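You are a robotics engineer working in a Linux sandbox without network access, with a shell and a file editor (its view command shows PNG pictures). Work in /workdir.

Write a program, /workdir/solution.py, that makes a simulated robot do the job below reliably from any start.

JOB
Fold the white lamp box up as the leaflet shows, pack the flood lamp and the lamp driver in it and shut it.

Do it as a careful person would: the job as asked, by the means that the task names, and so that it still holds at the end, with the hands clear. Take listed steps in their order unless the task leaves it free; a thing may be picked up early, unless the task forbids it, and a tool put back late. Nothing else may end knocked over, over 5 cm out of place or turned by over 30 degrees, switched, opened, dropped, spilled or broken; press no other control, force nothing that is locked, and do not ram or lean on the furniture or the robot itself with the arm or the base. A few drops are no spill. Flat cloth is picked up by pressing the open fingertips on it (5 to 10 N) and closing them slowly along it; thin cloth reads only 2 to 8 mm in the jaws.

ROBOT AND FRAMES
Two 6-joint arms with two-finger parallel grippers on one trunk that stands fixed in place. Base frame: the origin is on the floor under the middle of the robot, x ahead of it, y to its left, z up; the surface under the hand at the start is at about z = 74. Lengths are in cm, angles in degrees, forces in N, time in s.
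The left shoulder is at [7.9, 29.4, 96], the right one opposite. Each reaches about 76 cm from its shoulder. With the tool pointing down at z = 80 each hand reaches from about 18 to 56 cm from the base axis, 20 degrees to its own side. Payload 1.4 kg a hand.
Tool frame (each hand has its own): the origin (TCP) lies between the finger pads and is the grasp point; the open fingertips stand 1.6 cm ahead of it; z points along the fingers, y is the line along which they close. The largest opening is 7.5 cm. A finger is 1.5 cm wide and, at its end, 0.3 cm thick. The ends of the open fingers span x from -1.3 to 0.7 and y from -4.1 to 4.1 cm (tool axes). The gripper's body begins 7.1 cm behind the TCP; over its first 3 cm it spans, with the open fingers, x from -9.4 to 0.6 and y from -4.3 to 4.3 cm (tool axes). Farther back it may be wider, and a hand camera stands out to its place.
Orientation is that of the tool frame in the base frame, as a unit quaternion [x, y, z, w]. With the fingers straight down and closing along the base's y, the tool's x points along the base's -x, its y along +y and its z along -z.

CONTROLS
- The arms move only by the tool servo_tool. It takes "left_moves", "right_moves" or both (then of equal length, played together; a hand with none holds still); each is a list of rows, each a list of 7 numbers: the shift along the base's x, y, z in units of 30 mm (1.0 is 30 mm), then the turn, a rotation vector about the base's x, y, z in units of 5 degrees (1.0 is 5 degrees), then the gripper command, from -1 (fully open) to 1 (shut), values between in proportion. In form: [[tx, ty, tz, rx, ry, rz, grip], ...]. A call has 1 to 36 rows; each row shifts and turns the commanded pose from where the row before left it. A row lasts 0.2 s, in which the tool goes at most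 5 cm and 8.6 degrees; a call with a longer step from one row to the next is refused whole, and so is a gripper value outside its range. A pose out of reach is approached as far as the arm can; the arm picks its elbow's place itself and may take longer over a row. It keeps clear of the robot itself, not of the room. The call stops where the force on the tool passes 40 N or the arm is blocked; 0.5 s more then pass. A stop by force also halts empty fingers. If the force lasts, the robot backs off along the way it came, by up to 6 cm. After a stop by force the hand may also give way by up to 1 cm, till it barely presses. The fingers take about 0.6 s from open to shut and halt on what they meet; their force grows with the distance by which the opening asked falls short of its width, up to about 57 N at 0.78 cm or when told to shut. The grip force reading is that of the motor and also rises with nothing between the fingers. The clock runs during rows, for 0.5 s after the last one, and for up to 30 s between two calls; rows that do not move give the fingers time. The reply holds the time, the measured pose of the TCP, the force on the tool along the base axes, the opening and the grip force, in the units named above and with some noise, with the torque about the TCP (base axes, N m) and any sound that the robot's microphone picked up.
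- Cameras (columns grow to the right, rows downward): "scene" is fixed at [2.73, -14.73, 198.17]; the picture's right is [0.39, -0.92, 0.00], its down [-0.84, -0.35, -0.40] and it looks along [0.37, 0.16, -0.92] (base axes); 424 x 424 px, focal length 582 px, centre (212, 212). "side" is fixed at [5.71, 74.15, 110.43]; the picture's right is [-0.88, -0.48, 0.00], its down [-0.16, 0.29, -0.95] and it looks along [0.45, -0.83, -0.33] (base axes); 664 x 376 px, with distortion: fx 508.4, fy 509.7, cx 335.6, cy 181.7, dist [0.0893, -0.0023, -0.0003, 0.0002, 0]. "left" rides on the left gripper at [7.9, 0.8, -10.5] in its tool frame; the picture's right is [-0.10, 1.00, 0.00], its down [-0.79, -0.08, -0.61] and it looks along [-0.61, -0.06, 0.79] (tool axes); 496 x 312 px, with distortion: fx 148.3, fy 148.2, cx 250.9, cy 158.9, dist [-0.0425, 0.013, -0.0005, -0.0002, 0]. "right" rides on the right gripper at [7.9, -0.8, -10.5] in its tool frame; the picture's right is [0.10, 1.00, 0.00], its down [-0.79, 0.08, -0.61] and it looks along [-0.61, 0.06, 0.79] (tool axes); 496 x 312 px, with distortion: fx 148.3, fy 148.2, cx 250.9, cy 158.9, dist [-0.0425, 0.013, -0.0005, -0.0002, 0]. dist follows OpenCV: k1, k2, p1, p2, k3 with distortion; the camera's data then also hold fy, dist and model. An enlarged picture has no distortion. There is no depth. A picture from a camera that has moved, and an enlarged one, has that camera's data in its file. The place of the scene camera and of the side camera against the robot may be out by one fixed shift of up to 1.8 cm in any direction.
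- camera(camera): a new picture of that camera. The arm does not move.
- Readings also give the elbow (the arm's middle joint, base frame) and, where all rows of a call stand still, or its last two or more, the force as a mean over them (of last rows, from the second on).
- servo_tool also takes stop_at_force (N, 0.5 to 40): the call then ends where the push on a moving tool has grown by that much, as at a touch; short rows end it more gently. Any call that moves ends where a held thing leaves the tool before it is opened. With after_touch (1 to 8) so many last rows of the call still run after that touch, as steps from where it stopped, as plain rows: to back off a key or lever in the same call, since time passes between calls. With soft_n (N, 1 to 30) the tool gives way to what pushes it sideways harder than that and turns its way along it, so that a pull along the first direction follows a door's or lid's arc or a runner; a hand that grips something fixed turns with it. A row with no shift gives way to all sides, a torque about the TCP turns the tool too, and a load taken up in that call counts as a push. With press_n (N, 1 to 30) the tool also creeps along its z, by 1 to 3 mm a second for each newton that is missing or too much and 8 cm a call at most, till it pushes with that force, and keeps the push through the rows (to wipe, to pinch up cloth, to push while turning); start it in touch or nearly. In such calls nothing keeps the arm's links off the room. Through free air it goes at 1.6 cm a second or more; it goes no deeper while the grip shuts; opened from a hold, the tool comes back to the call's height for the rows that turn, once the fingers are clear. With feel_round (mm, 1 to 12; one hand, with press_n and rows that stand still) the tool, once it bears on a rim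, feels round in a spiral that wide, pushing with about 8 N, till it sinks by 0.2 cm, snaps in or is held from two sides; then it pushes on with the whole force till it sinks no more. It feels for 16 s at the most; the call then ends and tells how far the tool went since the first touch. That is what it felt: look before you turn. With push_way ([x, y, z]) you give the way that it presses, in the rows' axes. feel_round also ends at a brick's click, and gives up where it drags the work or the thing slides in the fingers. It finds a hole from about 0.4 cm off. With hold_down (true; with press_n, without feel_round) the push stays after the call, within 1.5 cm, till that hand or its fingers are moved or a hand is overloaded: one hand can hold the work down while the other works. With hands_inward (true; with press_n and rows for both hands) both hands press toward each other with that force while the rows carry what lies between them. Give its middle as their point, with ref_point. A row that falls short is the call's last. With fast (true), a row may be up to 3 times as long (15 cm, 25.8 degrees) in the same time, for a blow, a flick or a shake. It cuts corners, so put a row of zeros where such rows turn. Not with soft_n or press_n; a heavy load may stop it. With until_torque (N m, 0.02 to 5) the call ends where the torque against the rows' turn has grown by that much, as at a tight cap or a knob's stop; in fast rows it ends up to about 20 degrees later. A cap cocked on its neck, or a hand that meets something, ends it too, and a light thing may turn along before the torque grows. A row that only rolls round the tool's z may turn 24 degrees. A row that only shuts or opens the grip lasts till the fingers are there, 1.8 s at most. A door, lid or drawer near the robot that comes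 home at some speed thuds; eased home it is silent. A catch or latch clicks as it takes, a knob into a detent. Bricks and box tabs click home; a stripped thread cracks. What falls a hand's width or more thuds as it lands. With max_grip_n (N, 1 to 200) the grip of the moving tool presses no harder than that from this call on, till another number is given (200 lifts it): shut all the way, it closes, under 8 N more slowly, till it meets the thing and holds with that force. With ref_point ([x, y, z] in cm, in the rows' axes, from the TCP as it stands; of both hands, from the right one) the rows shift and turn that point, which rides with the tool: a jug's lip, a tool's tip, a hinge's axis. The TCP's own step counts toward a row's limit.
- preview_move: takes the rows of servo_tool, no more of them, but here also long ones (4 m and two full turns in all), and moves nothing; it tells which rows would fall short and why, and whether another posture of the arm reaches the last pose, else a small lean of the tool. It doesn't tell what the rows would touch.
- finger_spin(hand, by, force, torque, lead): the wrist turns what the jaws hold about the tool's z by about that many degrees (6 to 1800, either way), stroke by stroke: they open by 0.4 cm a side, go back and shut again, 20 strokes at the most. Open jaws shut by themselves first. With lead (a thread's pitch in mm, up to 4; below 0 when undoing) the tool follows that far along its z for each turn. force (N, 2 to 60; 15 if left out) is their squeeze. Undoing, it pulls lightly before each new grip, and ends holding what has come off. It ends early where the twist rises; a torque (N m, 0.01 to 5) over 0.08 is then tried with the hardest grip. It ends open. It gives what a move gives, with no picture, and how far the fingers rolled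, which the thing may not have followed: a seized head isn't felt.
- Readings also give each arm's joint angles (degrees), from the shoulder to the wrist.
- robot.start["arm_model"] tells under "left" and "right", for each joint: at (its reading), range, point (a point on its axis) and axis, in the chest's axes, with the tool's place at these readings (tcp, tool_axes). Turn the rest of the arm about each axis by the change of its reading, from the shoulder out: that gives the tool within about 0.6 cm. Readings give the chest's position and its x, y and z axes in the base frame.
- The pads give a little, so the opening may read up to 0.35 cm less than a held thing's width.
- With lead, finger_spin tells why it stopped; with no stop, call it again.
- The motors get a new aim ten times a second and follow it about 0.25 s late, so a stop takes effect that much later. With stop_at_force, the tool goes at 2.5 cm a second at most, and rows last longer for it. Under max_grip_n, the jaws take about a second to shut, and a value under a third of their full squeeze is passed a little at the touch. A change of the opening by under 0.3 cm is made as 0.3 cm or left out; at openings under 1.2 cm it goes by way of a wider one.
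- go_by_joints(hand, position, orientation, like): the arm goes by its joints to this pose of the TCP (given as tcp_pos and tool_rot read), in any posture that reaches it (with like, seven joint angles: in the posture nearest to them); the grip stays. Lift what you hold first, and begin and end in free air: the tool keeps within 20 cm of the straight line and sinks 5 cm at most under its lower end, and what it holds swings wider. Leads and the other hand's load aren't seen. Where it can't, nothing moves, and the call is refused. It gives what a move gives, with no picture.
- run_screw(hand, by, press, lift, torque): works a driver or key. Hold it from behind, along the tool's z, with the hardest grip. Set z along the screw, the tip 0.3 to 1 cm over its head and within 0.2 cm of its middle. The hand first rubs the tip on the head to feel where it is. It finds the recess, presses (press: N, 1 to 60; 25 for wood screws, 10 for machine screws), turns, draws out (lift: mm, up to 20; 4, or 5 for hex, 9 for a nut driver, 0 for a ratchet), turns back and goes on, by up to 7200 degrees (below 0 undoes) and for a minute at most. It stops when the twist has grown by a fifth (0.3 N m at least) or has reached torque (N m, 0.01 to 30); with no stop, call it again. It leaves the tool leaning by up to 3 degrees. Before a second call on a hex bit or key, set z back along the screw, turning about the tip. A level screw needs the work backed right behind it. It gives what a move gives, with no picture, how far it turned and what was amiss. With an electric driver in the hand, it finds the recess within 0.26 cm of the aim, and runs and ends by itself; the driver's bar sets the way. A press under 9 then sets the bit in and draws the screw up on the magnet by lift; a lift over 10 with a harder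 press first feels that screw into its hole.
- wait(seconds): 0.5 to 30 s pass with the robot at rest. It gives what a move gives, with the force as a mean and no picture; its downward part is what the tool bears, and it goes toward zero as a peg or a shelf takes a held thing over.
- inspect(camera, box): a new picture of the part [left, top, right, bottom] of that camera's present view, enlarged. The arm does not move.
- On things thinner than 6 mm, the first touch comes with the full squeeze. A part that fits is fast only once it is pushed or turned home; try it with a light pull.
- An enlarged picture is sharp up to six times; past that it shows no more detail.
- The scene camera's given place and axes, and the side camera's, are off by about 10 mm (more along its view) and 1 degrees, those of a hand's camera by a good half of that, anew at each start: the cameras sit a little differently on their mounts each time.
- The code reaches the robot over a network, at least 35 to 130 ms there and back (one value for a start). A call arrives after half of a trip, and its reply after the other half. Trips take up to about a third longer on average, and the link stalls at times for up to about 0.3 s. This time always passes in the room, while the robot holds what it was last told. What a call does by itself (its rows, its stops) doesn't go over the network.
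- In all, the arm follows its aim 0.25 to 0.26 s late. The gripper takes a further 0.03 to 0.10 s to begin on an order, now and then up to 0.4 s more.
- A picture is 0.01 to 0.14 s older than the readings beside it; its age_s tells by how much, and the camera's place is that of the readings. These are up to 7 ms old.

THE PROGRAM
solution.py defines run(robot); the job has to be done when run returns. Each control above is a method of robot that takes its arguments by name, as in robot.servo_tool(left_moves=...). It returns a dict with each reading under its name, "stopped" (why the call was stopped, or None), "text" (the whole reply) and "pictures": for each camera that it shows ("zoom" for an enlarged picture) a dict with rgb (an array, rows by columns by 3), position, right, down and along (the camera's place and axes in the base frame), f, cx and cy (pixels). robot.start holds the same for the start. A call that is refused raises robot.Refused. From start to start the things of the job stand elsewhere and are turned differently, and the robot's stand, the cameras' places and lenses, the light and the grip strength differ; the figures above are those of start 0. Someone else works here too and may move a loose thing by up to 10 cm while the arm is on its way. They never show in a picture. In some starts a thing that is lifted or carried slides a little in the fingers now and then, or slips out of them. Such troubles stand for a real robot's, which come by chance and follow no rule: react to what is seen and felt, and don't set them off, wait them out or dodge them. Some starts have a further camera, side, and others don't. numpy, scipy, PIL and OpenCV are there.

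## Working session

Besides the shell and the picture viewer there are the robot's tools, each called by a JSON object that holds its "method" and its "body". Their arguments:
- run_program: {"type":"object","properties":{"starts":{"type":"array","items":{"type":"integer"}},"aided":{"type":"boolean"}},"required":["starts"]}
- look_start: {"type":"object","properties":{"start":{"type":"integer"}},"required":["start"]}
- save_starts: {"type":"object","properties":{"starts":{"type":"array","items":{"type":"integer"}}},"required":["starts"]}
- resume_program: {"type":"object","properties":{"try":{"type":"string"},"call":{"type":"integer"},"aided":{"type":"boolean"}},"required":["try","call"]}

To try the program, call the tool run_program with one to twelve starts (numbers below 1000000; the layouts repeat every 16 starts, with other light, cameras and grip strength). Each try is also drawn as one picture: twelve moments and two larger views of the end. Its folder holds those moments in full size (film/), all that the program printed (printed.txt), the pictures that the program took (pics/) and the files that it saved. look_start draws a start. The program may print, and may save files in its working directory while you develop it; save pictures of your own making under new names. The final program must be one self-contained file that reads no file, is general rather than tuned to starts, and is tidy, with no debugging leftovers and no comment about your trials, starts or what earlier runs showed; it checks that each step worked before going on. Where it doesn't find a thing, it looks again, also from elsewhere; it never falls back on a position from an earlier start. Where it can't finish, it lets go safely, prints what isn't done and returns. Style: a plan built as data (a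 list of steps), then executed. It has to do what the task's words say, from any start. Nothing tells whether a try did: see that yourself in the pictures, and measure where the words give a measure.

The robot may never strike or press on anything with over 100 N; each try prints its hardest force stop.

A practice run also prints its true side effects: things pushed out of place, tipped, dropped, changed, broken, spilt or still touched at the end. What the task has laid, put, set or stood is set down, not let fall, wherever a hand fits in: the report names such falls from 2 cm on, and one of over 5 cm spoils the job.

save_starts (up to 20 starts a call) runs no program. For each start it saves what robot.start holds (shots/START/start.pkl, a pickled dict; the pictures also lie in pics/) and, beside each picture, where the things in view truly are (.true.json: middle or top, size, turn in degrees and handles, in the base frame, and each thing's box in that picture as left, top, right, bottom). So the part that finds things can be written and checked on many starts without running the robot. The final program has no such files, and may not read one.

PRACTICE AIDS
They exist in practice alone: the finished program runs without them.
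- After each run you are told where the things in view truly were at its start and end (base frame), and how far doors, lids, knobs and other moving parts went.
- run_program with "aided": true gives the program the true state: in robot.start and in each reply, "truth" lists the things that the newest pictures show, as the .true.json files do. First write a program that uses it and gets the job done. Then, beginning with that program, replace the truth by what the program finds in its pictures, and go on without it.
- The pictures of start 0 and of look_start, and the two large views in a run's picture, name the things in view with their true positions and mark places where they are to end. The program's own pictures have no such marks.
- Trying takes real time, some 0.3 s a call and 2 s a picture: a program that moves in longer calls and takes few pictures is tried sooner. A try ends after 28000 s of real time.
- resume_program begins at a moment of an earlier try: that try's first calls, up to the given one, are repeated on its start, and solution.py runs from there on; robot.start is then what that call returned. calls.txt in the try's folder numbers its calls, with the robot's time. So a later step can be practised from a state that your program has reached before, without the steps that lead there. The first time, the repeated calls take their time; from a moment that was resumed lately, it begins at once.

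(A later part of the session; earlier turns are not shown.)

```bash
cd /workdir; wc -l src/*; cat src/b_arms.py
```

```text
   94 src/a_core.py
  200 src/b_arms.py
   85 src/c_model.py
  117 src/d_view.py
   59 src/d_witems.py
  126 src/e_eyes.py
  222 src/e_track.py
  154 src/f_job.py
   89 src/f_kblank.py
  162 src/f_litems.py
  296 src/g_fold.py
  103 src/h_shut.py
   77 src/z_run.py
   22 src/zz_run.py
 1806 total
FLANGE = np.array([4.36, 0.0, 16.64])
CAMERA_END = np.array([8.8, 0.0, -12.7])
UPPER_ARM, FOREARM, WRIST_LINK, FOREARM_BEND = 26.4, 25.22, 7.4, 13.76
JOINT_RANGE = np.array([[-148, 173], [-88, 118], [2, 175], [-88, 88], [2, 178], [-118, 118]])
STIFFNESS = np.array([80.0, 80.0, 80.0, 10.0, 10.0, 10.0])
FRICTION, LOAD_FRICTION = np.array([0.28, 0.12, 0.2, 0.8, 0.72, 0.72]), 0.18
SAG = np.array([0.0, 0.03, 0.05, 0.0, 0.0, 0.0])
SOFTNESS = np.array([0.2, 0.2, 0.13])


def forward(side, joints):
    """The tool's place and axes for six joint angles, and a point on and the way of each joint's axis."""
    swing = turn(z=-side * joints[0])
    base = vec(6, 30 * side, 96)
    shoulder = base + swing @ vec(2, 0, 0)
    elbow = shoulder + swing @ turn(y=joints[1])[:, 2] * UPPER_ARM
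    cuff = elbow + swing @ turn(y=joints[1] + joints[2] - FOREARM_BEND)[:, 2] * FOREARM
    link = swing @ turn(y=sum(joints[1:4]))
    wrist = cuff + link[:, 2] * WRIST_LINK
    axes = link @ turn(x=side * (90 - joints[4])) @ turn(z=-side * joints[5])
    ways = [vec(0, 0, -side), swing[:, 1], swing[:, 1], swing[:, 1], -side * link[:, 0], -side * axes[:, 2]]
    return wrist + axes @ FLANGE, axes, np.array([base, shoulder, elbow, cuff, wrist, wrist]), np.array(ways)


def inverse(side, place, axes):
    """The joint angles for a tool pose, and the margin in degrees by which the arm reaches it."""
    wrist = place - axes @ FLANGE - vec(6, 30 * side, 96)
    bearing = np.degrees(np.arctan2(wrist[1], wrist[0]))
    pitch, roll, spin = Rotation.from_matrix(turn(z=-bearing) @ axes).as_euler('YXZ', degrees=True)
    pitch %= 360
    far, high = np.hypot(*wrist[:2]) - 2 - WRIST_LINK * sin(pitch), wrist[2] - WRIST_LINK * cos(pitch)
    span = np.hypot(far, high)
    bend = np.degrees(np.arccos(np.clip((span ** 2 - UPPER_ARM ** 2 - FOREARM ** 2) / (2 * UPPER_ARM * FOREARM), -1, 1)))
    shoulder = np.degrees(np.arctan2(far, high) - np.arctan2(FOREARM * sin(bend), UPPER_ARM + FOREARM * cos(bend)))
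    elbow = bend + FOREARM_BEND
    joints = vec(-side * bearing, shoulder, elbow, pitch - shoulder - elbow, 90 - side * roll, -side * spin)
    margin = min(np.min(joints - JOINT_RANGE[:, 0]), np.min(JOINT_RANGE[:, 1] - joints), 4 * (UPPER_ARM + FOREARM - span))
    return joints, margin


class Arm:
    """One soft arm. It turns a wanted pose into a command that allows for joint errors, friction and load."""

    def __init__(self, side, reading):
        self.side, self.name = side, NAME[side]
        self.errors, self.trail = np.zeros(6), []
        self.note(reading)
        self.aim = self.pose()
        self.rest()
        self.unsure = False

    def note(self, reading):
        self.place = vec(*reading[self.name + '_tcp_pos'])
        self.axes = Rotation.from_quat(reading[self.name + '_tool_rot']).as_matrix()
        self.joints = inverse(self.side, self.place, self.axes)[0]
        self.gap, self.force = reading[self.name + '_finger_gap'], vec(*reading[self.name + '_wrist_force'])

    def pose(self):
        place, axes = forward(self.side, self.joints + self.errors)[:2]
        return Pose(place + axes @ TIP, axes, self.gap)

    def rest(self):
        """After a stop the robot's command is about the measured pose."""
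        self.aim = self.pose()._replace(gap=self.aim.gap)
        self.command, self.wanted, self.lead, self.unsure = (self.place, self.axes), self.joints, np.zeros(6), True

    def correct(self, errors):
        """Takes over new joint errors, without moving."""
        place, axes = forward(self.side, self.joints_for(self.aim)[0] + errors)[:2]
        self.errors, self.aim = errors, self.aim._replace(tip=place + axes @ TIP, axes=axes)

    def joints_for(self, pose):
        joints, margin = inverse(self.side, pose.tip - pose.axes @ TIP, pose.axes)
        return joints - self.errors, margin

    def allows(self, pose):
        """Whether the arm reaches this pose with its wrist and its camera clear of the trunk and of its own upper arm."""
        joints, margin = self.joints_for(pose)
        place, axes, points, _ = forward(self.side, joints + self.give(joints, pose.push))
        camera, upper_arm = place + axes @ CAMERA_END, np.linspace(points[0], points[2], 8)
        return margin > 4 and points[4, 0] > 22.5 and (camera[0] > 18.5 or camera[2] > 89.5) \
            and np.linalg.norm(upper_arm - camera, axis=1).min() > 8

    def give(self, joints, push):
        """How far the joints give way when the fingertips push with this force."""
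        place, axes, points, ways = forward(self.side, joints)
        return np.degrees(np.cross(ways, place + axes @ TIP - points) @ push / 100 / STIFFNESS)

    def weight(self, joints):
        """How far the joints would give way to the arm's own weight."""
        place, axes, points, ways = forward(self.side, joints)
        masses = ((points[1:3].mean(axis=0), 1.3, 2), (points[2:4].mean(axis=0), 0.9, 3), (points[4], 0.7, 4), (place + axes @ vec(-3, 0, -9), 0.9, 6))
        torques = sum(np.cross(ways, middle - points)[:, 2] * -9.81 * mass * (np.arange(6) < joints_before) for middle, mass, joints_before in masses)
        return np.degrees(torques / 100 / STIFFNESS)

    def rows(self, poses):
        """The rows of one call. What the command is after each is kept, since the call may end early."""
        self.trail = [(self.aim, self.wanted, self.command, self.lead)]
        return [self.row(pose) for pose in poses]

    def back_to(self, number, far=0.0, angle=0.0):
        """The call has ended with this row, which may have fallen short by some way and angle."""
        self.aim, self.wanted, (place, axes), self.lead = self.trail[number]
        place_before, axes_before = self.trail[number - 1][2]
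        shift, rotation = (part * size / (np.linalg.norm(part) + 1e-6)
                           for part, size in ((place_before - place, far), (turn_of(axes_before @ axes.T), angle)))
        self.command, self.unsure = (place + shift, turn(*rotation) @ axes), self.unsure or far + angle > 0

    def row(self, pose):
        joints = self.joints_for(pose)[0]
        give, weight = self.give(joints, pose.push), self.weight(joints)
        wanted, friction = joints + give - SAG * weight, FRICTION + LOAD_FRICTION * np.abs(weight - give)
        self.lead = np.clip(self.lead + 5 * (wanted - self.wanted), -friction, friction)
        place, axes = forward(self.side, wanted + self.lead)[:2]
        shift, rotation = place - self.command[0], turn_of(axes @ self.command[1].T)
        self.aim, self.wanted, self.command = pose, wanted, (place, axes)
        self.trail.append((pose, wanted, self.command, self.lead))
        return [float(v) for v in (*shift / 3, *rotation / 5, np.clip(1 - 2 * pose.gap / WIDEST, -1, 1))]


class Arms(dict):
    """Both arms, by side."""

    def __init__(self, robot):
        super().__init__({side: Arm(side, robot.start) for side in NAME})
        self.robot, self.reading, self.clicks = robot, robot.start, 0

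    def call(self, control, **arguments):
        try:
            self.reading = getattr(self.robot, control)(**arguments)
        except self.robot.Refused as refusal:
            raise Trouble(f'the robot refused a move ({refusal})') from refusal
        for arm in self.values():
            arm.note(self.reading)
        self.clicks += self.reading['text'].count('click')
        return self.reading['text']

    def make_sure(self, arm):
        """In free air, a hand whose command is no longer known exactly is given it anew."""
        astray = np.linalg.norm(arm.pose().tip - arm.aim.tip) > 1.3
        if (arm.unsure or astray) and arm.aim.tip[2] > TABLE + 7.5 and not arm.aim.push.any() and arm.allows(arm.aim):
            place, axes = forward(arm.side, arm.wanted)[:2]
            with suppress(Trouble):
                self.call('go_by_joints', hand=arm.name, position=place.tolist(), like=np.insert(arm.wanted, 2, 0).tolist(),
                          orientation=Rotation.from_matrix(axes).as_quat().tolist())
                arm.command, arm.lead, arm.unsure = (place, axes), np.zeros(6), False

    def paths(self, ways, step, swing):
        """The ways, in steps that are short enough for one row each. The hands pass their n-th poses together."""
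        paths = {side: [self[side].aim] for side in ways}
        for k in range(max(map(len, ways.values()))):
            legs = {side: (paths[side][-1], way[min(k, len(way) - 1)]) for side, way in ways.items()}
            count = int(np.ceil(max(max(np.linalg.norm(b.tip - a.tip + (b.push - a.push) * SOFTNESS) / step,
                                        np.linalg.norm(turn_of(b.axes @ a.axes.T)) / swing, 0.1) for a, b in legs.values()) - 1e-6))
            for side, (a, b) in legs.items():
                paths[side] += [a.toward(b, n / count) for n in range(1, count + 1)]
        return {side: path[1:] for side, path in paths.items()}

    def halt(self, moving):
        """A stop ends the push of both hands; one that only holds the work takes its push up again."""
        holds = {side: [arm.aim] for side, arm in self.items() if side not in moving and arm.aim.push.any()}
        for arm in self.values():
            arm.rest()
        if holds:
            self.move(holds, step=1.0)

    def move(self, ways, step=3.5, swing=7.0, carrying=False, **options):
        """ways: for each side a list of poses. Returns whether the hands got through them.

        The move goes on after a row that falls a little short, after a jolt to the other hand, and after
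        card has slid out from between the fingers.
        """
        for side in ways:
            self.make_sure(self[side])
        stops = 0
        while all(ways.values()):
            paths = self.paths(ways, step, swing)
            rows = {NAME[side] + '_moves': self[side].rows(path[:36]) for side, path in paths.items()}
            every = np.array(sum(rows.values(), []))
            long_rows = np.linalg.norm(every[:, :3], axis=1).max() > 1.65 or np.linalg.norm(every[:, 3:6], axis=1).max() > 1.7
            text = self.call('servo_tool', **rows, **options, **({'fast': True} if long_rows else {}))
            done = len(every) // len(rows)
            if self.reading['stopped']:
                self.halt(ways)
                stops, stop = stops + 1, re.search(r'stopped in row (\d+) \((left|right) hand\)(.*left the tool)?', text)
                if carrying or stops > 3 or not stop or stop[2] + '_moves' in rows and not stop[3]:
                    return False
                done = int(stop[1]) - 1
            else:
                short = {name: (int(row), float(far), float(angle)) for name, row, far, angle
                         in re.findall(r'(left|right) hand out of reach.*?row (\d+).*?short by ([\d.]+) cm and ([\d.]+)', text)}
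                done = max((row for row, _, _ in short.values()), default=done)
                for side in ways:
                    self[side].back_to(done, *short.get(NAME[side], ())[1:])
                if any(far > 4 or angle > 12 for _, far, angle in short.values()):
                    for side in ways:
                        self[side].rest()
                    return False
            ways = {side: path[done:] for side, path in paths.items()}
        return True
```

```bash
cd /workdir; cat src/f_job.py src/f_litems.py
```

```text
class Table:
    """What the pictures have shown of the table: where it is bare, and where its near edge and its ends are."""

    def __init__(self, views, blank):
        self.grid = table_grid(1.0)
        bare = np.zeros(self.grid.shape[:2], bool)
        for view in views:
            bare |= view.read(view.card(), view.project(self.grid)) < -0.9
        bare = cv2.medianBlur(np.uint8(bare), 3)
        self.edge = float(np.percentile(np.argmax(bare[:, 26:106], axis=0), 30))
        self.bare = cv2.morphologyEx(bare | self.covered([blank], 1.0), cv2.MORPH_CLOSE, np.ones((11, 11)))
        self.bare[self.grid[..., 0] < self.edge] = 0
        self.room = cv2.distanceTransform(self.bare, cv2.DIST_L2, 5)
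        self.ends = self.grid[0, np.flatnonzero(self.bare[38:56].mean(axis=0) > 0.5)[[0, -1]], 1]
        ahead = self.bare | (self.grid[..., 0] < self.edge + 8) | (np.abs(self.grid[..., 1]) > 40)
        self.room_ahead = cv2.distanceTransform(np.uint8(ahead), cv2.DIST_L2, 5)

    def cells(self, points):
        return (np.asarray(points)[..., 1::-1] - self.grid[0, 0, 1::-1]).astype(np.float32)

    def covered(self, frames, margin):
        """The cells that the flat blank covers, or nearly, in any of these places."""
        outside = np.ones(self.grid.shape[:2], np.uint8)
        for frame in frames:
            for panel in PANELS.values():
                cv2.fillPoly(outside, [np.int32(self.cells(frame.to_base(np.c_[panel[3], np.zeros(len(panel[3]))])).round())], 0)
        return np.uint8(cv2.distanceTransform(outside, cv2.DIST_L2, 5) <= margin)

    def read(self, image, points):
        return View.read(image, self.cells(np.reshape(points, (-1, 3))) + 0.5).min()

    def clearance(self, frame):
        return self.read(self.room_ahead, frame.to_base(OUTLINE))

    def has_room(self, pose):
        """Whether the fingertips are over bare table, and the hand clear of what stands behind."""
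        return self.read(self.room, pose.tip) > 2.5 and self.read(self.room_ahead, pose.tip + pose.axes @ vec(-9.8, 0, -5.9)) > 1

    def clears(self, pose):
        """Whether the whole hand stays between the table's ends, where there may be a wall, and before what stands behind."""
        hand = (np.vstack(hand_parts(pose.gap, True)) - TIP) @ pose.axes.T + pose.tip
        return self.ends[0] + 0.5 < hand[:, 1].min() and hand[:, 1].max() < self.ends[1] - 0.5 and self.read(self.room_ahead, hand) > 0.5

    def backed_off(self, frame, clearance):
        """The frame, drawn toward the robot till the flat blank is that far from whatever stands behind it."""
        for back in np.arange(0, 20, 0.25):
            drawn = Frame(frame.x - back, frame.y, frame.yaw)
            if self.clearance(drawn) >= clearance:
                return drawn
        return frame

    def route(self, start, goal):
        """Places of the blank on its way to the goal."""
        first, last, spin = start.to_base(MIDDLE), goal.to_base(MIDDLE), wrap(goal.yaw - start.yaw)
        count = int(max(abs(spin) / 5, np.linalg.norm(last - first) / 2)) + 1
        route = [start]
        for k in range(1, count + 1):
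            yaw = start.yaw + spin * k / count
            frame = Frame(*(first + (last - first) * k / count - turn(z=yaw) @ MIDDLE)[:2], yaw)
            route.append(self.backed_off(frame, min(2.5, self.clearance(start) + 0.5 * k)))
        return route


BASE = Frame()
STAND_BY = (32, 24, 16, 0, 0, 0)
LOOKOUTS = ((32, 17, 20, 0, -5, 5), (42, 33, 15, 0, -22, 0), (29, 30, 15, 0, 12, 0), (36, 13, 21, 0, -25, 10))


class Hold(NamedTuple):
    """A hand that steadies the box: its way there and back, and where the box stood."""
    side: int
    way_in: list
    way_out: list
    box: Frame


class Job:
    """The robot, and what it knows of the box and the things."""

    def __init__(self, robot):
        self.robot, self.arms = robot, Arms(robot)
        self.eyes = Eyes(robot, self.arms)
        self.box, self.angles, self.views = None, dict.fromkeys(CREASES, 0.0), []
        self.table, self.goal, self.hold = None, None, None
        self.items, self.packed, self.locked = {}, set(), set()

    def go(self, ways, frame=None, **pace):
        """Moves the hands through poses, given as such or as the arguments of Frame.pose."""
        frame = frame or self.box
        return self.arms.move({side: [pose if isinstance(pose, Pose) else frame.pose(side, *pose) for pose in way]
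                               for side, way in ways.items()}, **pace)

    def look_from(self, pose, frame=BASE):
        self.go({side: [(*pose, WIDEST)] for side in NAME}, frame, step=4.5)
        return [self.eyes.look(side) for side in NAME]

    def stand_by(self, side):
        """A pose up and out of the way."""
        return BASE.pose(side, *STAND_BY, self.arms[side].aim.gap)

    def touch_down(self, poses):
        """The fingertips feel for the table at these poses."""
        self.go({side: [pose, pose._replace(push=vec(0, 0, -12))] for side, pose in poses.items()}, step=0.45)
        self.eyes.felt(poses)

    def see(self, usual=()):
        """Finds the box and the angles of its creases anew. usual: the angles that the last action usually leaves."""
        angles = {**self.angles, **dict(usual)}
        fast = [name for name in CREASES for side in self.locked
                if name in ('front', 'back') or name.startswith(NAME[side]) and 'wing' not in name]
        movable = [name for name in CREASES if name not in fast and 'top' not in name]
        loose = [name for name in movable if name in usual or name in ('front', 'back') and angles[name] > 30]
        states = [vec(self.box.x, self.box.y, self.box.yaw, *(known[name] for name in CREASES)) for known in [angles] + [self.angles] * bool(usual)]
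        spread = vec(0.6, 0.6, 2, *(0.3 if name in fast else 2 if 'top' in name else 10 if name in usual else 4 for name in CREASES))
        for lookout in (None, STAND_BY, LOOKOUTS[0]):
            if lookout:
                self.let_go()
            self.views = self.look_from(lookout) if lookout else [self.eyes.look(side) for side in NAME]
            fit = Fit(self.views, self.table, states[0], spread)
            fit.settle([fit.search(state) for state in states] if lookout else states, movable if lookout else loose)
            if fit.agrees():
                self.box, self.angles = Frame(*fit.state[:3]), dict(zip(CREASES, fit.state[3:]))
                return
        raise Trouble('the box is not to be made out')

    def holds(self, side, way_in):
        """Whether this hand has this hold, and the box has not slid away under it."""
        tip = self.arms[side].aim.tip
        return bool(self.hold) and self.hold[:2] == (side, way_in) \
            and np.linalg.norm(self.box.from_base(tip) - self.hold.box.from_base(tip)) < 1.8

    def steady(self, side, way_in, grip, other, way_out=None, turned=0):
        """One hand takes hold of the box, unless it has that hold already, while the other goes to its own start.

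        The poses are given in the box frame, turned by this angle.
        """
        for _ in range(3):
            if self.holds(side, way_in):
                return
            self.let_go()
            frame = self.box.moved(0, 0, turned)
            self.go({side: way_in[:-1], -side: [other]}, frame)
            self.go({side: way_in[-1:]}, frame, step=2)
            self.go({side: grip}, frame, step=0.45, max_grip_n=20)
            self.hold = Hold(side, way_in, [frame.pose(side, *pose) for pose in way_out or way_in[::-1]], self.box)
            self.see()
        if not self.holds(side, way_in):
            raise Trouble('the box gets away from the hand that is to steady it')

    def let_go(self):
        """The hand that steadies the box leaves it."""
        if self.hold:
            hold, self.hold = self.hold, None
            self.go({hold.side: hold.way_out}, step=3, max_grip_n=200)
PACKING_LEAN = -35
PICKING_LEANS = [(ahead, out) for out in (0, -12, 12, -22, 22) for ahead in (-25, -10, 5, -40, 22)]
PACKED_AT = {LAMP: (0.2, 2.3), DRIVER: (0.2, -3.6)}


def note_items(job, views):
    """Keeps the clearest sighting of the lamp and of the driver."""
    for view in views:
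        for name, item in find_items(view).items():
            if name not in job.items or item.misfit < job.items[name].misfit:
                job.items[name] = item


def locate(job, name):
    """The item as last seen, or else as seen from one lookout after another."""
    for pose in LOOKOUTS:
        if name not in job.items:
            job.go({side: [job.stand_by(side)] for side in NAME})
            note_items(job, job.look_from(pose))
    if name not in job.items:
        raise Trouble(f'the {name} is not to be seen')
    return job.items[name]


def opening_for(item):
    return min(item.size[1] + 2.5, WIDEST)


def ways_round(item, heading):
    """Frames on the item in which the jaws close across a width that fits, those nearest to this heading first."""
    frames = [item.frame.moved(0, 0, yaw) for yaw in (0, 90, 180, 270) if item.size[1 - yaw // 90 % 2] < 6]
    return sorted(frames, key=lambda frame: abs(wrap(frame.yaw - heading)))


def can_take(job, side, item, frame, lean, slack=0.0):
    """Whether the hand can come down on the item in this way, even if that lies a little elsewhere."""
    frames = (Frame(frame.x + slack * ahead, frame.y, frame.yaw + slack * yaw) for ahead, yaw in ((-1, -5), (-1, 5), (1, 0)))
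    poses = (frame.pose(side, 0, 0, z, 0, *lean, opening_for(item)) for frame in frames for z in (0, 9))
    return all(job.arms[side].allows(pose) and job.table.clears(pose) for pose in poses)


def grasp(job, item, leans, slacks=(1, 0.3, 0)):
    """The handiest way to take the item: the hand, a frame on the item and the hand's lean."""
    side = LEFT if item.frame.y > 0 else RIGHT
    return next(((side, frame, lean) for slack in slacks for lean in leans for frame in ways_round(item, -25 * side)
                 if can_take(job, side, item, frame, lean, slack)), None)


def look_closely(job, side, name):
    view = job.eyes.look(side)
    middle = view.project(job.items.pop(name).frame.to_base([0, 0, 1]))
    left, top = np.clip(middle - [80, 50], 0, [336, 212]).astype(int).tolist()
    item = find_items(job.eyes.look(side, [left, top, left + 160, top + 100])).get(name) or find_items(view).get(name)
    if item:
        job.items[name] = item
    return item


def pick(job, name, leans):
    """Takes the item off the table. Returns the hand and its lean ahead, or None if it has not got it."""
    planned = grasp(job, locate(job, name), leans)
    if not planned:
        del job.items[name]
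        return None
    side, hover, lean = planned
    posture = (0, *lean)
    job.go({side: [job.stand_by(side), (0, 0, 9, *posture, WIDEST)], -side: [job.stand_by(-side)]}, hover, step=4.5)
    item = look_closely(job, side, name)
    frame = item and ways_round(item, hover.yaw)[0]
    if not item or np.linalg.norm(frame.origin - hover.origin) > 3 or not can_take(job, side, item, frame, lean):
        return None
    opening = opening_for(item)
    low = 0.9 + abs(sin(lean[1]))
    job.go({side: [(0, 0, z, *posture, opening) for z in (7, 4)]}, frame)
    job.go({side: [(0, 0, low, *posture, opening)]}, frame, step=1.0)
    job.go({side: [(0, 0, low, *posture)] * 7 + [(0, 0, 2.7, *posture)]}, frame, step=1.0, carrying=True, max_grip_n=40)
    if holds(job, side, name):
        return side, lean[0]
    drop_hold(job, side)
    return None


def holds(job, side, name):
    return any(-0.7 < job.arms[side].gap - width < 0.4 for width in SIZE[name][:2])


def drop_hold(job, side):
    """The hand opens and rises from where it is."""
    here = job.arms[side].aim._replace(gap=WIDEST, push=np.zeros(3))
    job.go({side: [here] * 4 + [here._replace(tip=vec(*here.tip[:2], max(here.tip[2], TABLE + 10)))]}, max_grip_n=200)


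def set_down(job, side, name, way, frame, z, lean):
    """Carries the item along the way and sets it down at the frame. Returns whether the hand kept hold of it till then."""
    for poses, step in ((way, 2.5), ([(0, 0, z + 2, 0, lean)], 1.5), ([(0, 0, z, 0, lean)] * 2, 0.5)):
        job.go({side: poses}, frame, step=step, carrying=True)
        if not holds(job, side, name):
            drop_hold(job, side)
            return False
    opening = job.arms[side].gap + 1
    job.go({side: [(0, 0, z, 0, lean, 0, opening)] * 4 + [(-0.3, 0, z + 3, 0, lean, 0, opening)]}, frame, step=1.0, max_grip_n=200)
    job.go({side: [(-2, 0, 10, 0, lean, 0, opening)]}, frame)
    return True


def busy_cells(job):
    """Where on the table the blank and the hands will pass."""
    grid = job.table.grid
    busy = np.uint8(np.hypot(grid[..., 0] - 38, grid[..., 1]) < 30)
    return busy if job.locked else busy | job.table.covered(job.table.route(job.box, job.goal), 6.5)


def handy(job, name):
    return name in job.items and bool(grasp(job, job.items[name], [(PACKING_LEAN, 0)], [1]))


def parked(job, name):
    """Whether the item is handy and, while the box is still to be folded, out of the way."""
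    return handy(job, name) and bool(job.locked or not job.table.read(np.float32(busy_cells(job)), job.items[name].frame.origin))


def park(job, name):
    """Sets the item aside, where it is out of the way and handy."""
    job.let_go()
    locate(job, name)
    held = not parked(job, name) and pick(job, name, PICKING_LEANS)
    if not held:
        return
    side, lean = held
    grid, item = job.table.grid, job.items.pop(name)
    free = (busy_cells(job) == 0) & (job.table.room > 6) & (grid[..., 0] > 35) & (grid[..., 0] < 54)
    for other in job.items.values():
        free &= np.linalg.norm(grid - other.frame.origin, axis=2) > 11
    best = Frame(41, 33 * side)
    spots = (Frame(x, y) for x, y, _ in sorted(grid[free], key=lambda point: np.linalg.norm(point - best.origin)))
    spot = next((spot for spot in spots if all(job.arms[side].allows(spot.pose(side, x, 0, z, 0, lean)) for x, z in ((0, 0), (-2, 10)))), best)
    if set_down(job, side, name, [(0, 0, 2.7, 0, lean)], spot, 0.8, lean):
        job.items[name] = item._replace(frame=spot)


def contents(job):
    """How many square cm of the box's mouth show something dark to the two hands, from their stand-by poses."""
    job.let_go()
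    job.go({side: [job.stand_by(side)] for side in NAME})
    job.see()
    mouth = job.box.to_base(corners(np.arange(-4.6, 4.7, 0.2), np.arange(-7.6, 7.7, 0.2), [HEIGHT]))
    shades = [view.read(view.light / np.percentile(view.light, 97) + 1 - view.clear, view.project(mouth)) for view in job.views]
    return 0.04 * np.count_nonzero(np.less(shades, 0.3))


def pack(job, name):
    before = contents(job)
    held = pick(job, name, [(PACKING_LEAN, 0)])
    if not held:
        return
    side, lean = held
    del job.items[name]
    spot, lifted = job.box.moved(*PACKED_AT[name]), job.arms[side].aim
    way = [lifted._replace(tip=lifted.tip + vec(0, 0, 3)), (-1, 16, 8.7, 0, lean), (-0.5, 0, 8.7, 0, lean)]
    placed = set_down(job, side, name, way, spot, 1.1, lean)
    if contents(job) > before + 1.5 or placed:
        job.packed.add(name)
```

```bash
cd /workdir; cat src/g_fold.py
```

```text
FINGER_HALF = 0.3


def between(first, last, spacing=15):
    return np.linspace(first, last, int(abs(last - first) / spacing) + 2)


def outside(angle, radius):
    """Where a fingertip touches the outside of a panel folded by this angle: across from its crease, and above."""
    return radius * cos(angle) + FINGER_HALF * sin(angle), radius * sin(angle) - FINGER_HALF * cos(angle)


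def pin(job, side, way_in, other, turned=0):
    """A fingertip keeps the floor pressed on the table."""
    x, y, _, *posture = way_in[-1]
    job.steady(side, way_in, [(x, y, CARD, *posture, 0, (0, 0, -force)) for force in (0, 15)], other, turned=turned)


def flick(job, side, frame, x, edge, radius, ahead=0):
    """A fingertip pushes against a flat panel's cut edge and carries it up by friction."""
    def pose(y, z, push=0, press=0):
        return x, y, z, 0, np.interp(z, (2, 4.5), (0, ahead)), np.interp(z, (3, 5), (-5, 5)), 0, (0, -push, -press)
    y = edge + FINGER_HALF
    job.go({side: [pose(y + 1, 2), pose(y + 1, 1)]}, frame)
    job.touch_down({side: frame.pose(side, *pose(y + 1, 0))})
    job.go({side: [pose(y + 1, 0.7), pose(y + 1, 0), pose(y + 1, 0, 0, 5), pose(y, 0, 10, 5)]}, frame, step=0.45)
    z = frame.from_base(job.arms[side].pose().tip)[2]
    way = [pose(y, z, 10, press) for press in (3.5, 2, 0.5, -1)]
    way += [pose(y + radius * (cos(angle) - 1), z + radius * sin(angle), push) for angle, push in ((10, 10), (20, 10), (30, 10), (45, 9), (62, 5))]
    job.go({side: way + [pose(y - 0.85 * radius, 0.8 * radius, 1)]}, frame, step=2)
    job.go({side: [pose(y - 0.5 * radius, 0.95 * radius), (x, y + 2, 5, 0, ahead / 2, 30)]}, frame)


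def hoist(job, side, frame, x, ahead, crease, edge, angle):
    """Pinches the raised end of a row of panels, swings the row up about its first crease, drawn taut, and lets it back."""
    def pose(at, pull, gap=0.0, beyond=0.0):
        radius = edge - crease - 1.8 + beyond
        return (x, crease + radius * cos(at), radius * sin(at), 0, ahead * min(at / 50, 1), np.interp(at, (10, 100), (45, 0)), gap,
                (0, pull * cos(at), pull * sin(at)))
    job.go({side: [(x, edge + 0.6, 5.1, 0, 0, 45, 4), (x, edge - 2.2, 2.3, 0, 0, 45, 4)]}, frame, step=2)
    job.go({side: [(x, edge - 2.2, 2.3, 0, 0, 45, gap) for gap in (3, 2, 1, 0, 0, 0)]}, frame, max_grip_n=200)
    job.go({side: [pose(at, 5) for at in between(20, angle, 10)] + [pose(angle, 5)] + [pose(at, 3) for at in between(angle, 55, 20)]}, frame, step=2.5)
    job.go({side: [pose(55, 0, 0, -1)] * 2 + [pose(55, 0, 3, -1)] * 3 + [pose(55, 0, 3, 4)]}, frame)


def crosswise(job):
    """The side on which the lid lies, and a frame with the left hand's +y or the right hand's -y toward its end of the blank."""
    side = LEFT if wrap(job.box.yaw) > 0 else RIGHT
    return side, job.box.moved(0, 0, -90 * side)


def wall_arc(x, first, last, force, leans):
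    """A fingertip on the outside of the front or back wall takes it from one angle to another."""
    way = []
    for angle in between(first, last):
        across, z = outside(angle, 4.2)
        slant = np.interp(angle, (0, 90, 120), (150, 60, 30))
        way.append((x, HALF_WIDTH + across, z, 0, 0, np.interp(angle, (40, 90, 130), leans), 0, (0, -force * sin(slant), -force * cos(slant))))
    return way


def pin_for_back(job):
    side = crosswise(job)[0]
    pin(job, -side, [(0, 8, 9, 0, 0, 25), (0, -1.5, 7, 0, 0, 32), (0, -1.5, 1, 0, 0, 32)], (0, 29, 9), -90 * side)


def flick_tuck(job):
    pin_for_back(job)
    flick(job, *crosswise(job), 0, 26.95, 5.6)
    job.see({'tuck': 36})


def lift_back(job):
    pin_for_back(job)
    hoist(job, *crosswise(job), 0, -20, HALF_WIDTH, 26.85, 106)
    job.see({'back': 43, 'tuck': 8})


def pin_for_front(job):
    side = crosswise(job)[0]
    way_in = [(0, 20, 23, 0, -15, 40), (0, 8, 22, 0, -20, 30), (0, 3, 13, 0, -10, 20), (0.5, 1.5, 6, 0, 0, 20), (0.5, 1.5, 1, 0, 0, 20)]
    pin(job, side, way_in, (2.5, 15, 9), -90 * side)


def flick_front(job):
    pin_for_front(job)
    side, frame = crosswise(job)
    flick(job, -side, frame, 2.5, 11.3, HEIGHT)
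    job.see({'front': 35})


def fold_front_and_back(job):
    """Each wall is taken far beyond upright; lying on the floor, it serves to hold the box while the other is folded."""
    pin_for_front(job)
    lid_side, frame = crosswise(job)
    side = -lid_side
    leans = (50, 35, 45)
    job.go({side: [(0, 14, 4, 0, 0, 45), (0, 12.7, 0.8, 0, 0, 50)] + wall_arc(0, 13, 90, 1, leans) + wall_arc(0, 100, 145, 4, leans)}, frame, step=2)
    across, z = outside(152, 4.2)
    job.go({side: [(0, HALF_WIDTH + across, z, 0, 0, out, 0, (0, 0, -force)) for out, force in ((45, 8), (58, 14))]}, frame, step=0.6)
    job.let_go()
    job.go({lid_side: [(0, 27, 14, 0, 0, 45), (0, 23, 5, 0, 0, 55), (0, 13, 3, 0, 0, 55)]}, frame)
    leans = (55, 42, 30)
    job.go({lid_side: wall_arc(0, 40, 90, 1, leans) + wall_arc(0, 100, 138, 4, leans)}, frame, step=1.5)
    job.go({side: [(0, HALF_WIDTH + across, z, 0, 0, 58)] + wall_arc(0, 140, 70, 0, (65, 65, 62)) + [(0, 14, 4, 0, 0, 60), (0, 22, 10, 0, 0, 30)]}, frame, step=2)
    job.go({lid_side: [(0, HALF_WIDTH + across, z, 0, 0, 30, 0, (0, -1, -force)) for force in (6, 15)]}, frame, step=0.6)
    job.arms.call('wait', seconds=10)
    job.go({lid_side: wall_arc(0, 150, 70, 0, leans) + [(0, 15, 5, 0, 0, 45), (0, 22, 12, 0, 0, 10)]}, frame, step=1.5)
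    job.see({'front': 82, 'back': 88, **{name: -14 for name in CREASES if 'ear' in name}})


WORK_PLACE = Frame(40, 0, 0)


def square(job):
    x, y, _ = WORK_PLACE.from_base(job.box.origin)
    return abs(wrap(job.box.yaw)) < 7 and (-3.5 if len(job.locked) == 2 else -2) < x < 1.5 and abs(y) < 3.5


def square_box(job):
    """The hand on the lid's side takes the front wall, and brings the box to the work place with the lid away from the robot.

    The hand goes a little beyond, as the box trails it.
    """
    job.let_go()
    side, start, goal = crosswise(job)[0], job.box, WORK_PLACE
    spin, wall = wrap(start.yaw), -HALF_WIDTH - 0.2 - 2 * cos(job.angles['front'])

    def pose(box, z, gap):
        return box.pose(side, wall, 2.8, z, -90, 0, 22, gap)
    over_lid = [(-4, 20, 25, 0, -25, 15), (-5, -2, 25, 0, -25, 0, 6)]
    way_in = over_lid if abs(spin) > 45 else [start.pose(side, -7, 16, 14, -45, -10, 22, 6)]
    job.go({side: way_in + [pose(start, 13, 6), pose(start, 8, 6)], -side: [job.stand_by(-side)]}, Frame(start.x, start.y))
    job.go({side: [pose(start, 4, gap) for gap in (6, 4, 2, 1, 0, 0)]}, step=1.5, max_grip_n=200)
    shift = goal.origin - start.origin
    shift, spin_by = shift * (1 + 0.7 / max(np.linalg.norm(shift), 1)), -spin - np.clip(0.25 * spin, -3.5, 3.5)
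    route = [Frame(*(start.origin + shift * share ** 2)[:2], spin + spin_by * share) for share in np.linspace(0, 1, 10)]
    job.go({side: [pose(box, 4, 0) for box in route] + [pose(route[-1], z, gap) for z, gap in ((4, 0), (4, 2), (4, 4), (4, 4), (9, 4))]}, step=2, swing=5)
    job.go({side: [(-6, 16, 13, -30, -10, 15)]}, goal)
    job.box = goal
    job.see()


EAR_POSTURES = {'back': ((25, -10, 47), (20, -12, 55), (25, -44, 40), (22, -48, 33)),
                'front': ((66, -20, 33), (65, -12, 32), (64, -5, 31), (62, 5, 30))}
EAR_OVERFOLD = {'back': 158, 'front': 148}
WALL_SIGN = {'back': 1, 'front': -1}
BY_FRONT_WALL, CLEAR_OF_WALLS = (-2.2, 3.4, 0, -22, 17), (-0.5, 3.9, -85, -14, 26)
BESIDE_BOX = (-3, 21.5, 14, 0, -25, 20)


def pin_floor(job, side, hold):
    """Comes down between the walls, along the fingers."""
    x, y, yaw, ahead, out = hold
    way_in = [(x + back * sin(ahead), y + across * sin(out) - 0.3 * (z > 1), z, yaw, ahead, out) for z, back, across in ((13, 5, 4), (5, 2, 0), (1, 0, 0))]
    pin(job, side, [BESIDE_BOX] + way_in, BESIDE_BOX)


def fold_ear(job, side, wall):
    """A fingertip takes an ear far round its upright crease, and lets it spring back."""
    pin_floor(job, -side, BY_FRONT_WALL)
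    name, sign = f'{NAME[side]} {wall} ear', WALL_SIGN[wall]

    def pose(angle, force=0.0, beyond=0.0, off=0.0):
        radius = np.interp(angle, (90, 150), (2.45, 3.2)) + beyond
        angles = {**job.angles, f'left {wall} ear': angle, wall: np.interp(angle, (90, 150), (job.angles[wall], min(job.angles[wall], 62)))}
        tip = on_panel(angles, f'left {wall} ear', (sign * (HALF_WIDTH + 1.8), EAR_HINGE + radius, -0.35 - off))
        low = max(1.9 - tip[2], 0) * (angle < 90)
        tip += vec(sign * cos(angles[wall]) / sin(angles[wall]), 0, 1) * low
        posture = [np.interp(angle, (0, 45, 90, 150), values) for values in zip(*EAR_POSTURES[wall])]
        return (*tip, *posture, 0, (-sign * force * cos(angle), -force * sin(angle), 0))
    start = min(job.angles[name], 90)
    entry = pose(start, 0, 4.5, 1.5)
    job.go({side: [(entry[0], max(entry[1], 16), 8, entry[3], min(entry[4], -3), entry[5]), entry, pose(start, off=1.2)]})
    last = EAR_OVERFOLD[wall]
    job.go({side: [pose(angle, np.interp(angle, (0, 150), (1, 2.5))) for angle in between(start, last)] + [pose(last, 2.5)] * 14}, step=1.2)
    job.go({side: [pose(angle) for angle in between(last - 8, 70, 20)] + [(pose(70)[0], 15, 6, *pose(70)[3:])]}, step=2)
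    job.see({name: 90})


def right_front(job, side):
    """Pushes the front wall upright, from outside, near its end."""
    pin_floor(job, -side, CLEAR_OF_WALLS)
    posture = (66, -25, 40)

    def pose(angle, y, force=0.0):
        across, z = outside(angle, 3.6)
        return -HALF_WIDTH - across - 0.3, y, z, *posture, 0, (force, 0, 0)
    start = job.angles['front'] - 22
    job.go({side: [(-9, 20, 10, *posture), pose(start, 13), pose(start, 6.8)]})
    job.go({side: [pose(angle, 6.8, 1.5) for angle in between(start, 95)] + [pose(95, 6.8, 1.5)] * 3}, step=1)
    job.go({side: [pose(60, 6.8), pose(60, 13), (-7, 20, 12, 30, -25, 30)]}, step=2.5)
    job.see({'front': 89})


def right_back(job, side):
    """Pushes the back wall upright, from outside, reaching in under the lid's wing."""
    pin_floor(job, -side, CLEAR_OF_WALLS)

    def pose(angle, y, force=0.0):
        across, z = outside(angle, 3.6)
        return HALF_WIDTH + across + 0.3, y, z + (y - 7) * 0.3, 0, -8, 67, 0, (-force, 0, 0)
    start = job.angles['back'] - 22
    job.go({side: [(3, 21, 11, 0, -15, 45), pose(start, 16), pose(start, 12), pose(start, 7)]})
    job.go({side: [pose(angle, 7, 1.5) for angle in between(start, 104)] + [pose(104, 7, 1.5)] * 8}, step=1)
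    job.go({side: [pose(66, 7), pose(66, 12), pose(66, 16), (3, 22, 10, 0, -10, 40)]}, step=2.5)
    job.see({'back': 91})


def jaws(job, side, stages, lean):
    """Poses of a hand that closes across a side wall. A stage: the upper fingertip's y and z, opening, outward lean and push."""
    def pose(y, z, gap, out, push=0, press=0):
        place = job.box.pose(side, -1.7, y + gap / 2 * cos(out), z - gap / 2 * sin(out), gap=gap, push=(0, -push, -press))
        return place._replace(axes=job.box.axes @ turn(-side * out) @ turn(y=-lean) @ DOWN)
    return {side: [pose(*stage) for stage in stages]}


def lean_for(job, side, hardest):
    """How far the hand leans away from the lid: as far as the robot's trunk allows in the hardest stage."""
    return next((lean for lean in (26, 23, 20, 17) if job.arms[side].allows(jaws(job, side, [hardest], lean)[side][0])), 14)


def side_angles(side, **angles):
    return {f'{NAME[side]} {part}': angle for part, angle in angles.items()}


def flick_side(job, side):
    """Lifts the inner wall's end off the table."""
    pin_floor(job, -side, CLEAR_OF_WALLS)
    flick(job, side, job.box, -2.5, 21.3, 6, -20)
    job.see(side_angles(side, inner=32))


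def lift_side(job, side):
    pin_floor(job, -side, CLEAR_OF_WALLS)
    hoist(job, side, job.box, -2, -24, HALF_LENGTH, 21.3, 92)
    job.see(side_angles(side, outer=43, inner=16))


def iron(job, side, way_in, push, press):
    """The shut fingers, lying across the upright side wall, press its narrow top flat."""
    pressing = (6.6, 6.1, 0, 65, push, press)
    lean = lean_for(job, side, pressing)
    for stages, step in way_in + [([(6.6, 6.4, 0, 65, push / 3, 3), pressing], 0.5)]:
        job.go(jaws(job, side, stages, lean), step=step)
    job.arms.call('wait', seconds=4)
    job.go(jaws(job, side, ((6.6, 6.1, 0, 65, 1, 2), (7.6, 7.6, 0, 65), (11, 9, 0, 65)), lean), step=1.5)


def crease_top(job, side):
    """Takes the row of side panels upright by the inner wall, and creases the top."""
    pin_floor(job, -side, CLEAR_OF_WALLS)
    arc = [(HALF_LENGTH + radius * cos(angle), radius * sin(angle), 0, 65) for angle, radius in ((45, 8.1), (60, 8.2), (75, 8.3), (90, 8.5))]
    iron(job, side, [([(22, 10, 0, 45), (20, 5.5, 0, 60), (15.5, 4.3, 0, 64)], 3.5), (arc + [(6.9, 8.2, 0, 65), (6.6, 7, 0, 65)], 1.2)], 6, 21)
    job.see(side_angles(side, outer=49, top=52, inner=40))


def note_lock(job, side):
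    if job.arms.clicks:
        job.locked.add(side)
        job.angles.update({name: 90.0 for name in ('front', 'back', f'{NAME[side]} front ear', f'{NAME[side]} back ear')})
    job.see(side_angles(side, outer=90, top=90, inner=90))


def roll_side(job, side):
    """The lower fingertip backs the outer wall while the upper one rolls the inner wall down over the ears.

    The fingers then pinch the rolled wall and push it down till its tab clicks into the floor's slot.
    """
    pin_floor(job, -side, CLEAR_OF_WALLS)
    job.arms.clicks = 0
    lean = lean_for(job, side, (8.35, 3, 0, 0, 0, 26))
    way = partial(jaws, job, side, lean=lean)
    job.go(way(((12, 9.5, 6, 62), (9, 8.4, 6, 62), (6.2, 7.4, 5.6, 60))), step=1.5, max_grip_n=200)
    job.go(way(((4.9, 7.4, 5.7, 47), (4.9, 6.5, 5, 42), (5, 5.3, 4.3, 34), (5.3, 4.2, 3.6, 22), (5.8, 3.3, 2.9, 12),
                (6.4, 2.8, 2.3, 4), (7.2, 2.8, 1.5, 0))), step=0.6, swing=4)
    job.go(way([(8, 3, 0.7, 0)] * 3))
    job.go(way([(8.35, 3, 0, 0)] * 4), max_grip_n=15)
    for force in (16, 21, 26):
        if not job.arms.clicks:
            job.go(way([(8.35, 3, 0, 0, 0, force)] * 2), step=0.4)
    job.arms.call('wait', seconds=2)
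    job.go(way([(8.35, 2.6, 0, 0, 0, 8), (6.85, 2.6, 3, 0, 0, 3), (6.85, 2.6, 3, 0), (6.85, 2.8, 3, 0)]), step=1.5, max_grip_n=200)
    job.go({side: [(-4.5, 8.35, 9, 0, -lean, 0, 3), BESIDE_BOX]}, step=2)
    note_lock(job, side)


def press_home(job, side):
    """Presses on the top of a wall that is rolled but has not clicked."""
    pin_floor(job, -side, CLEAR_OF_WALLS)
    job.arms.clicks = 0
    for force in (21, 28, 34):
        if not job.arms.clicks:
            iron(job, side, [([(12, 10, 0, 65), (6.6, 8, 0, 65)], 2)], 1, force)
    job.go({side: [BESIDE_BOX]})
    note_lock(job, side)
```

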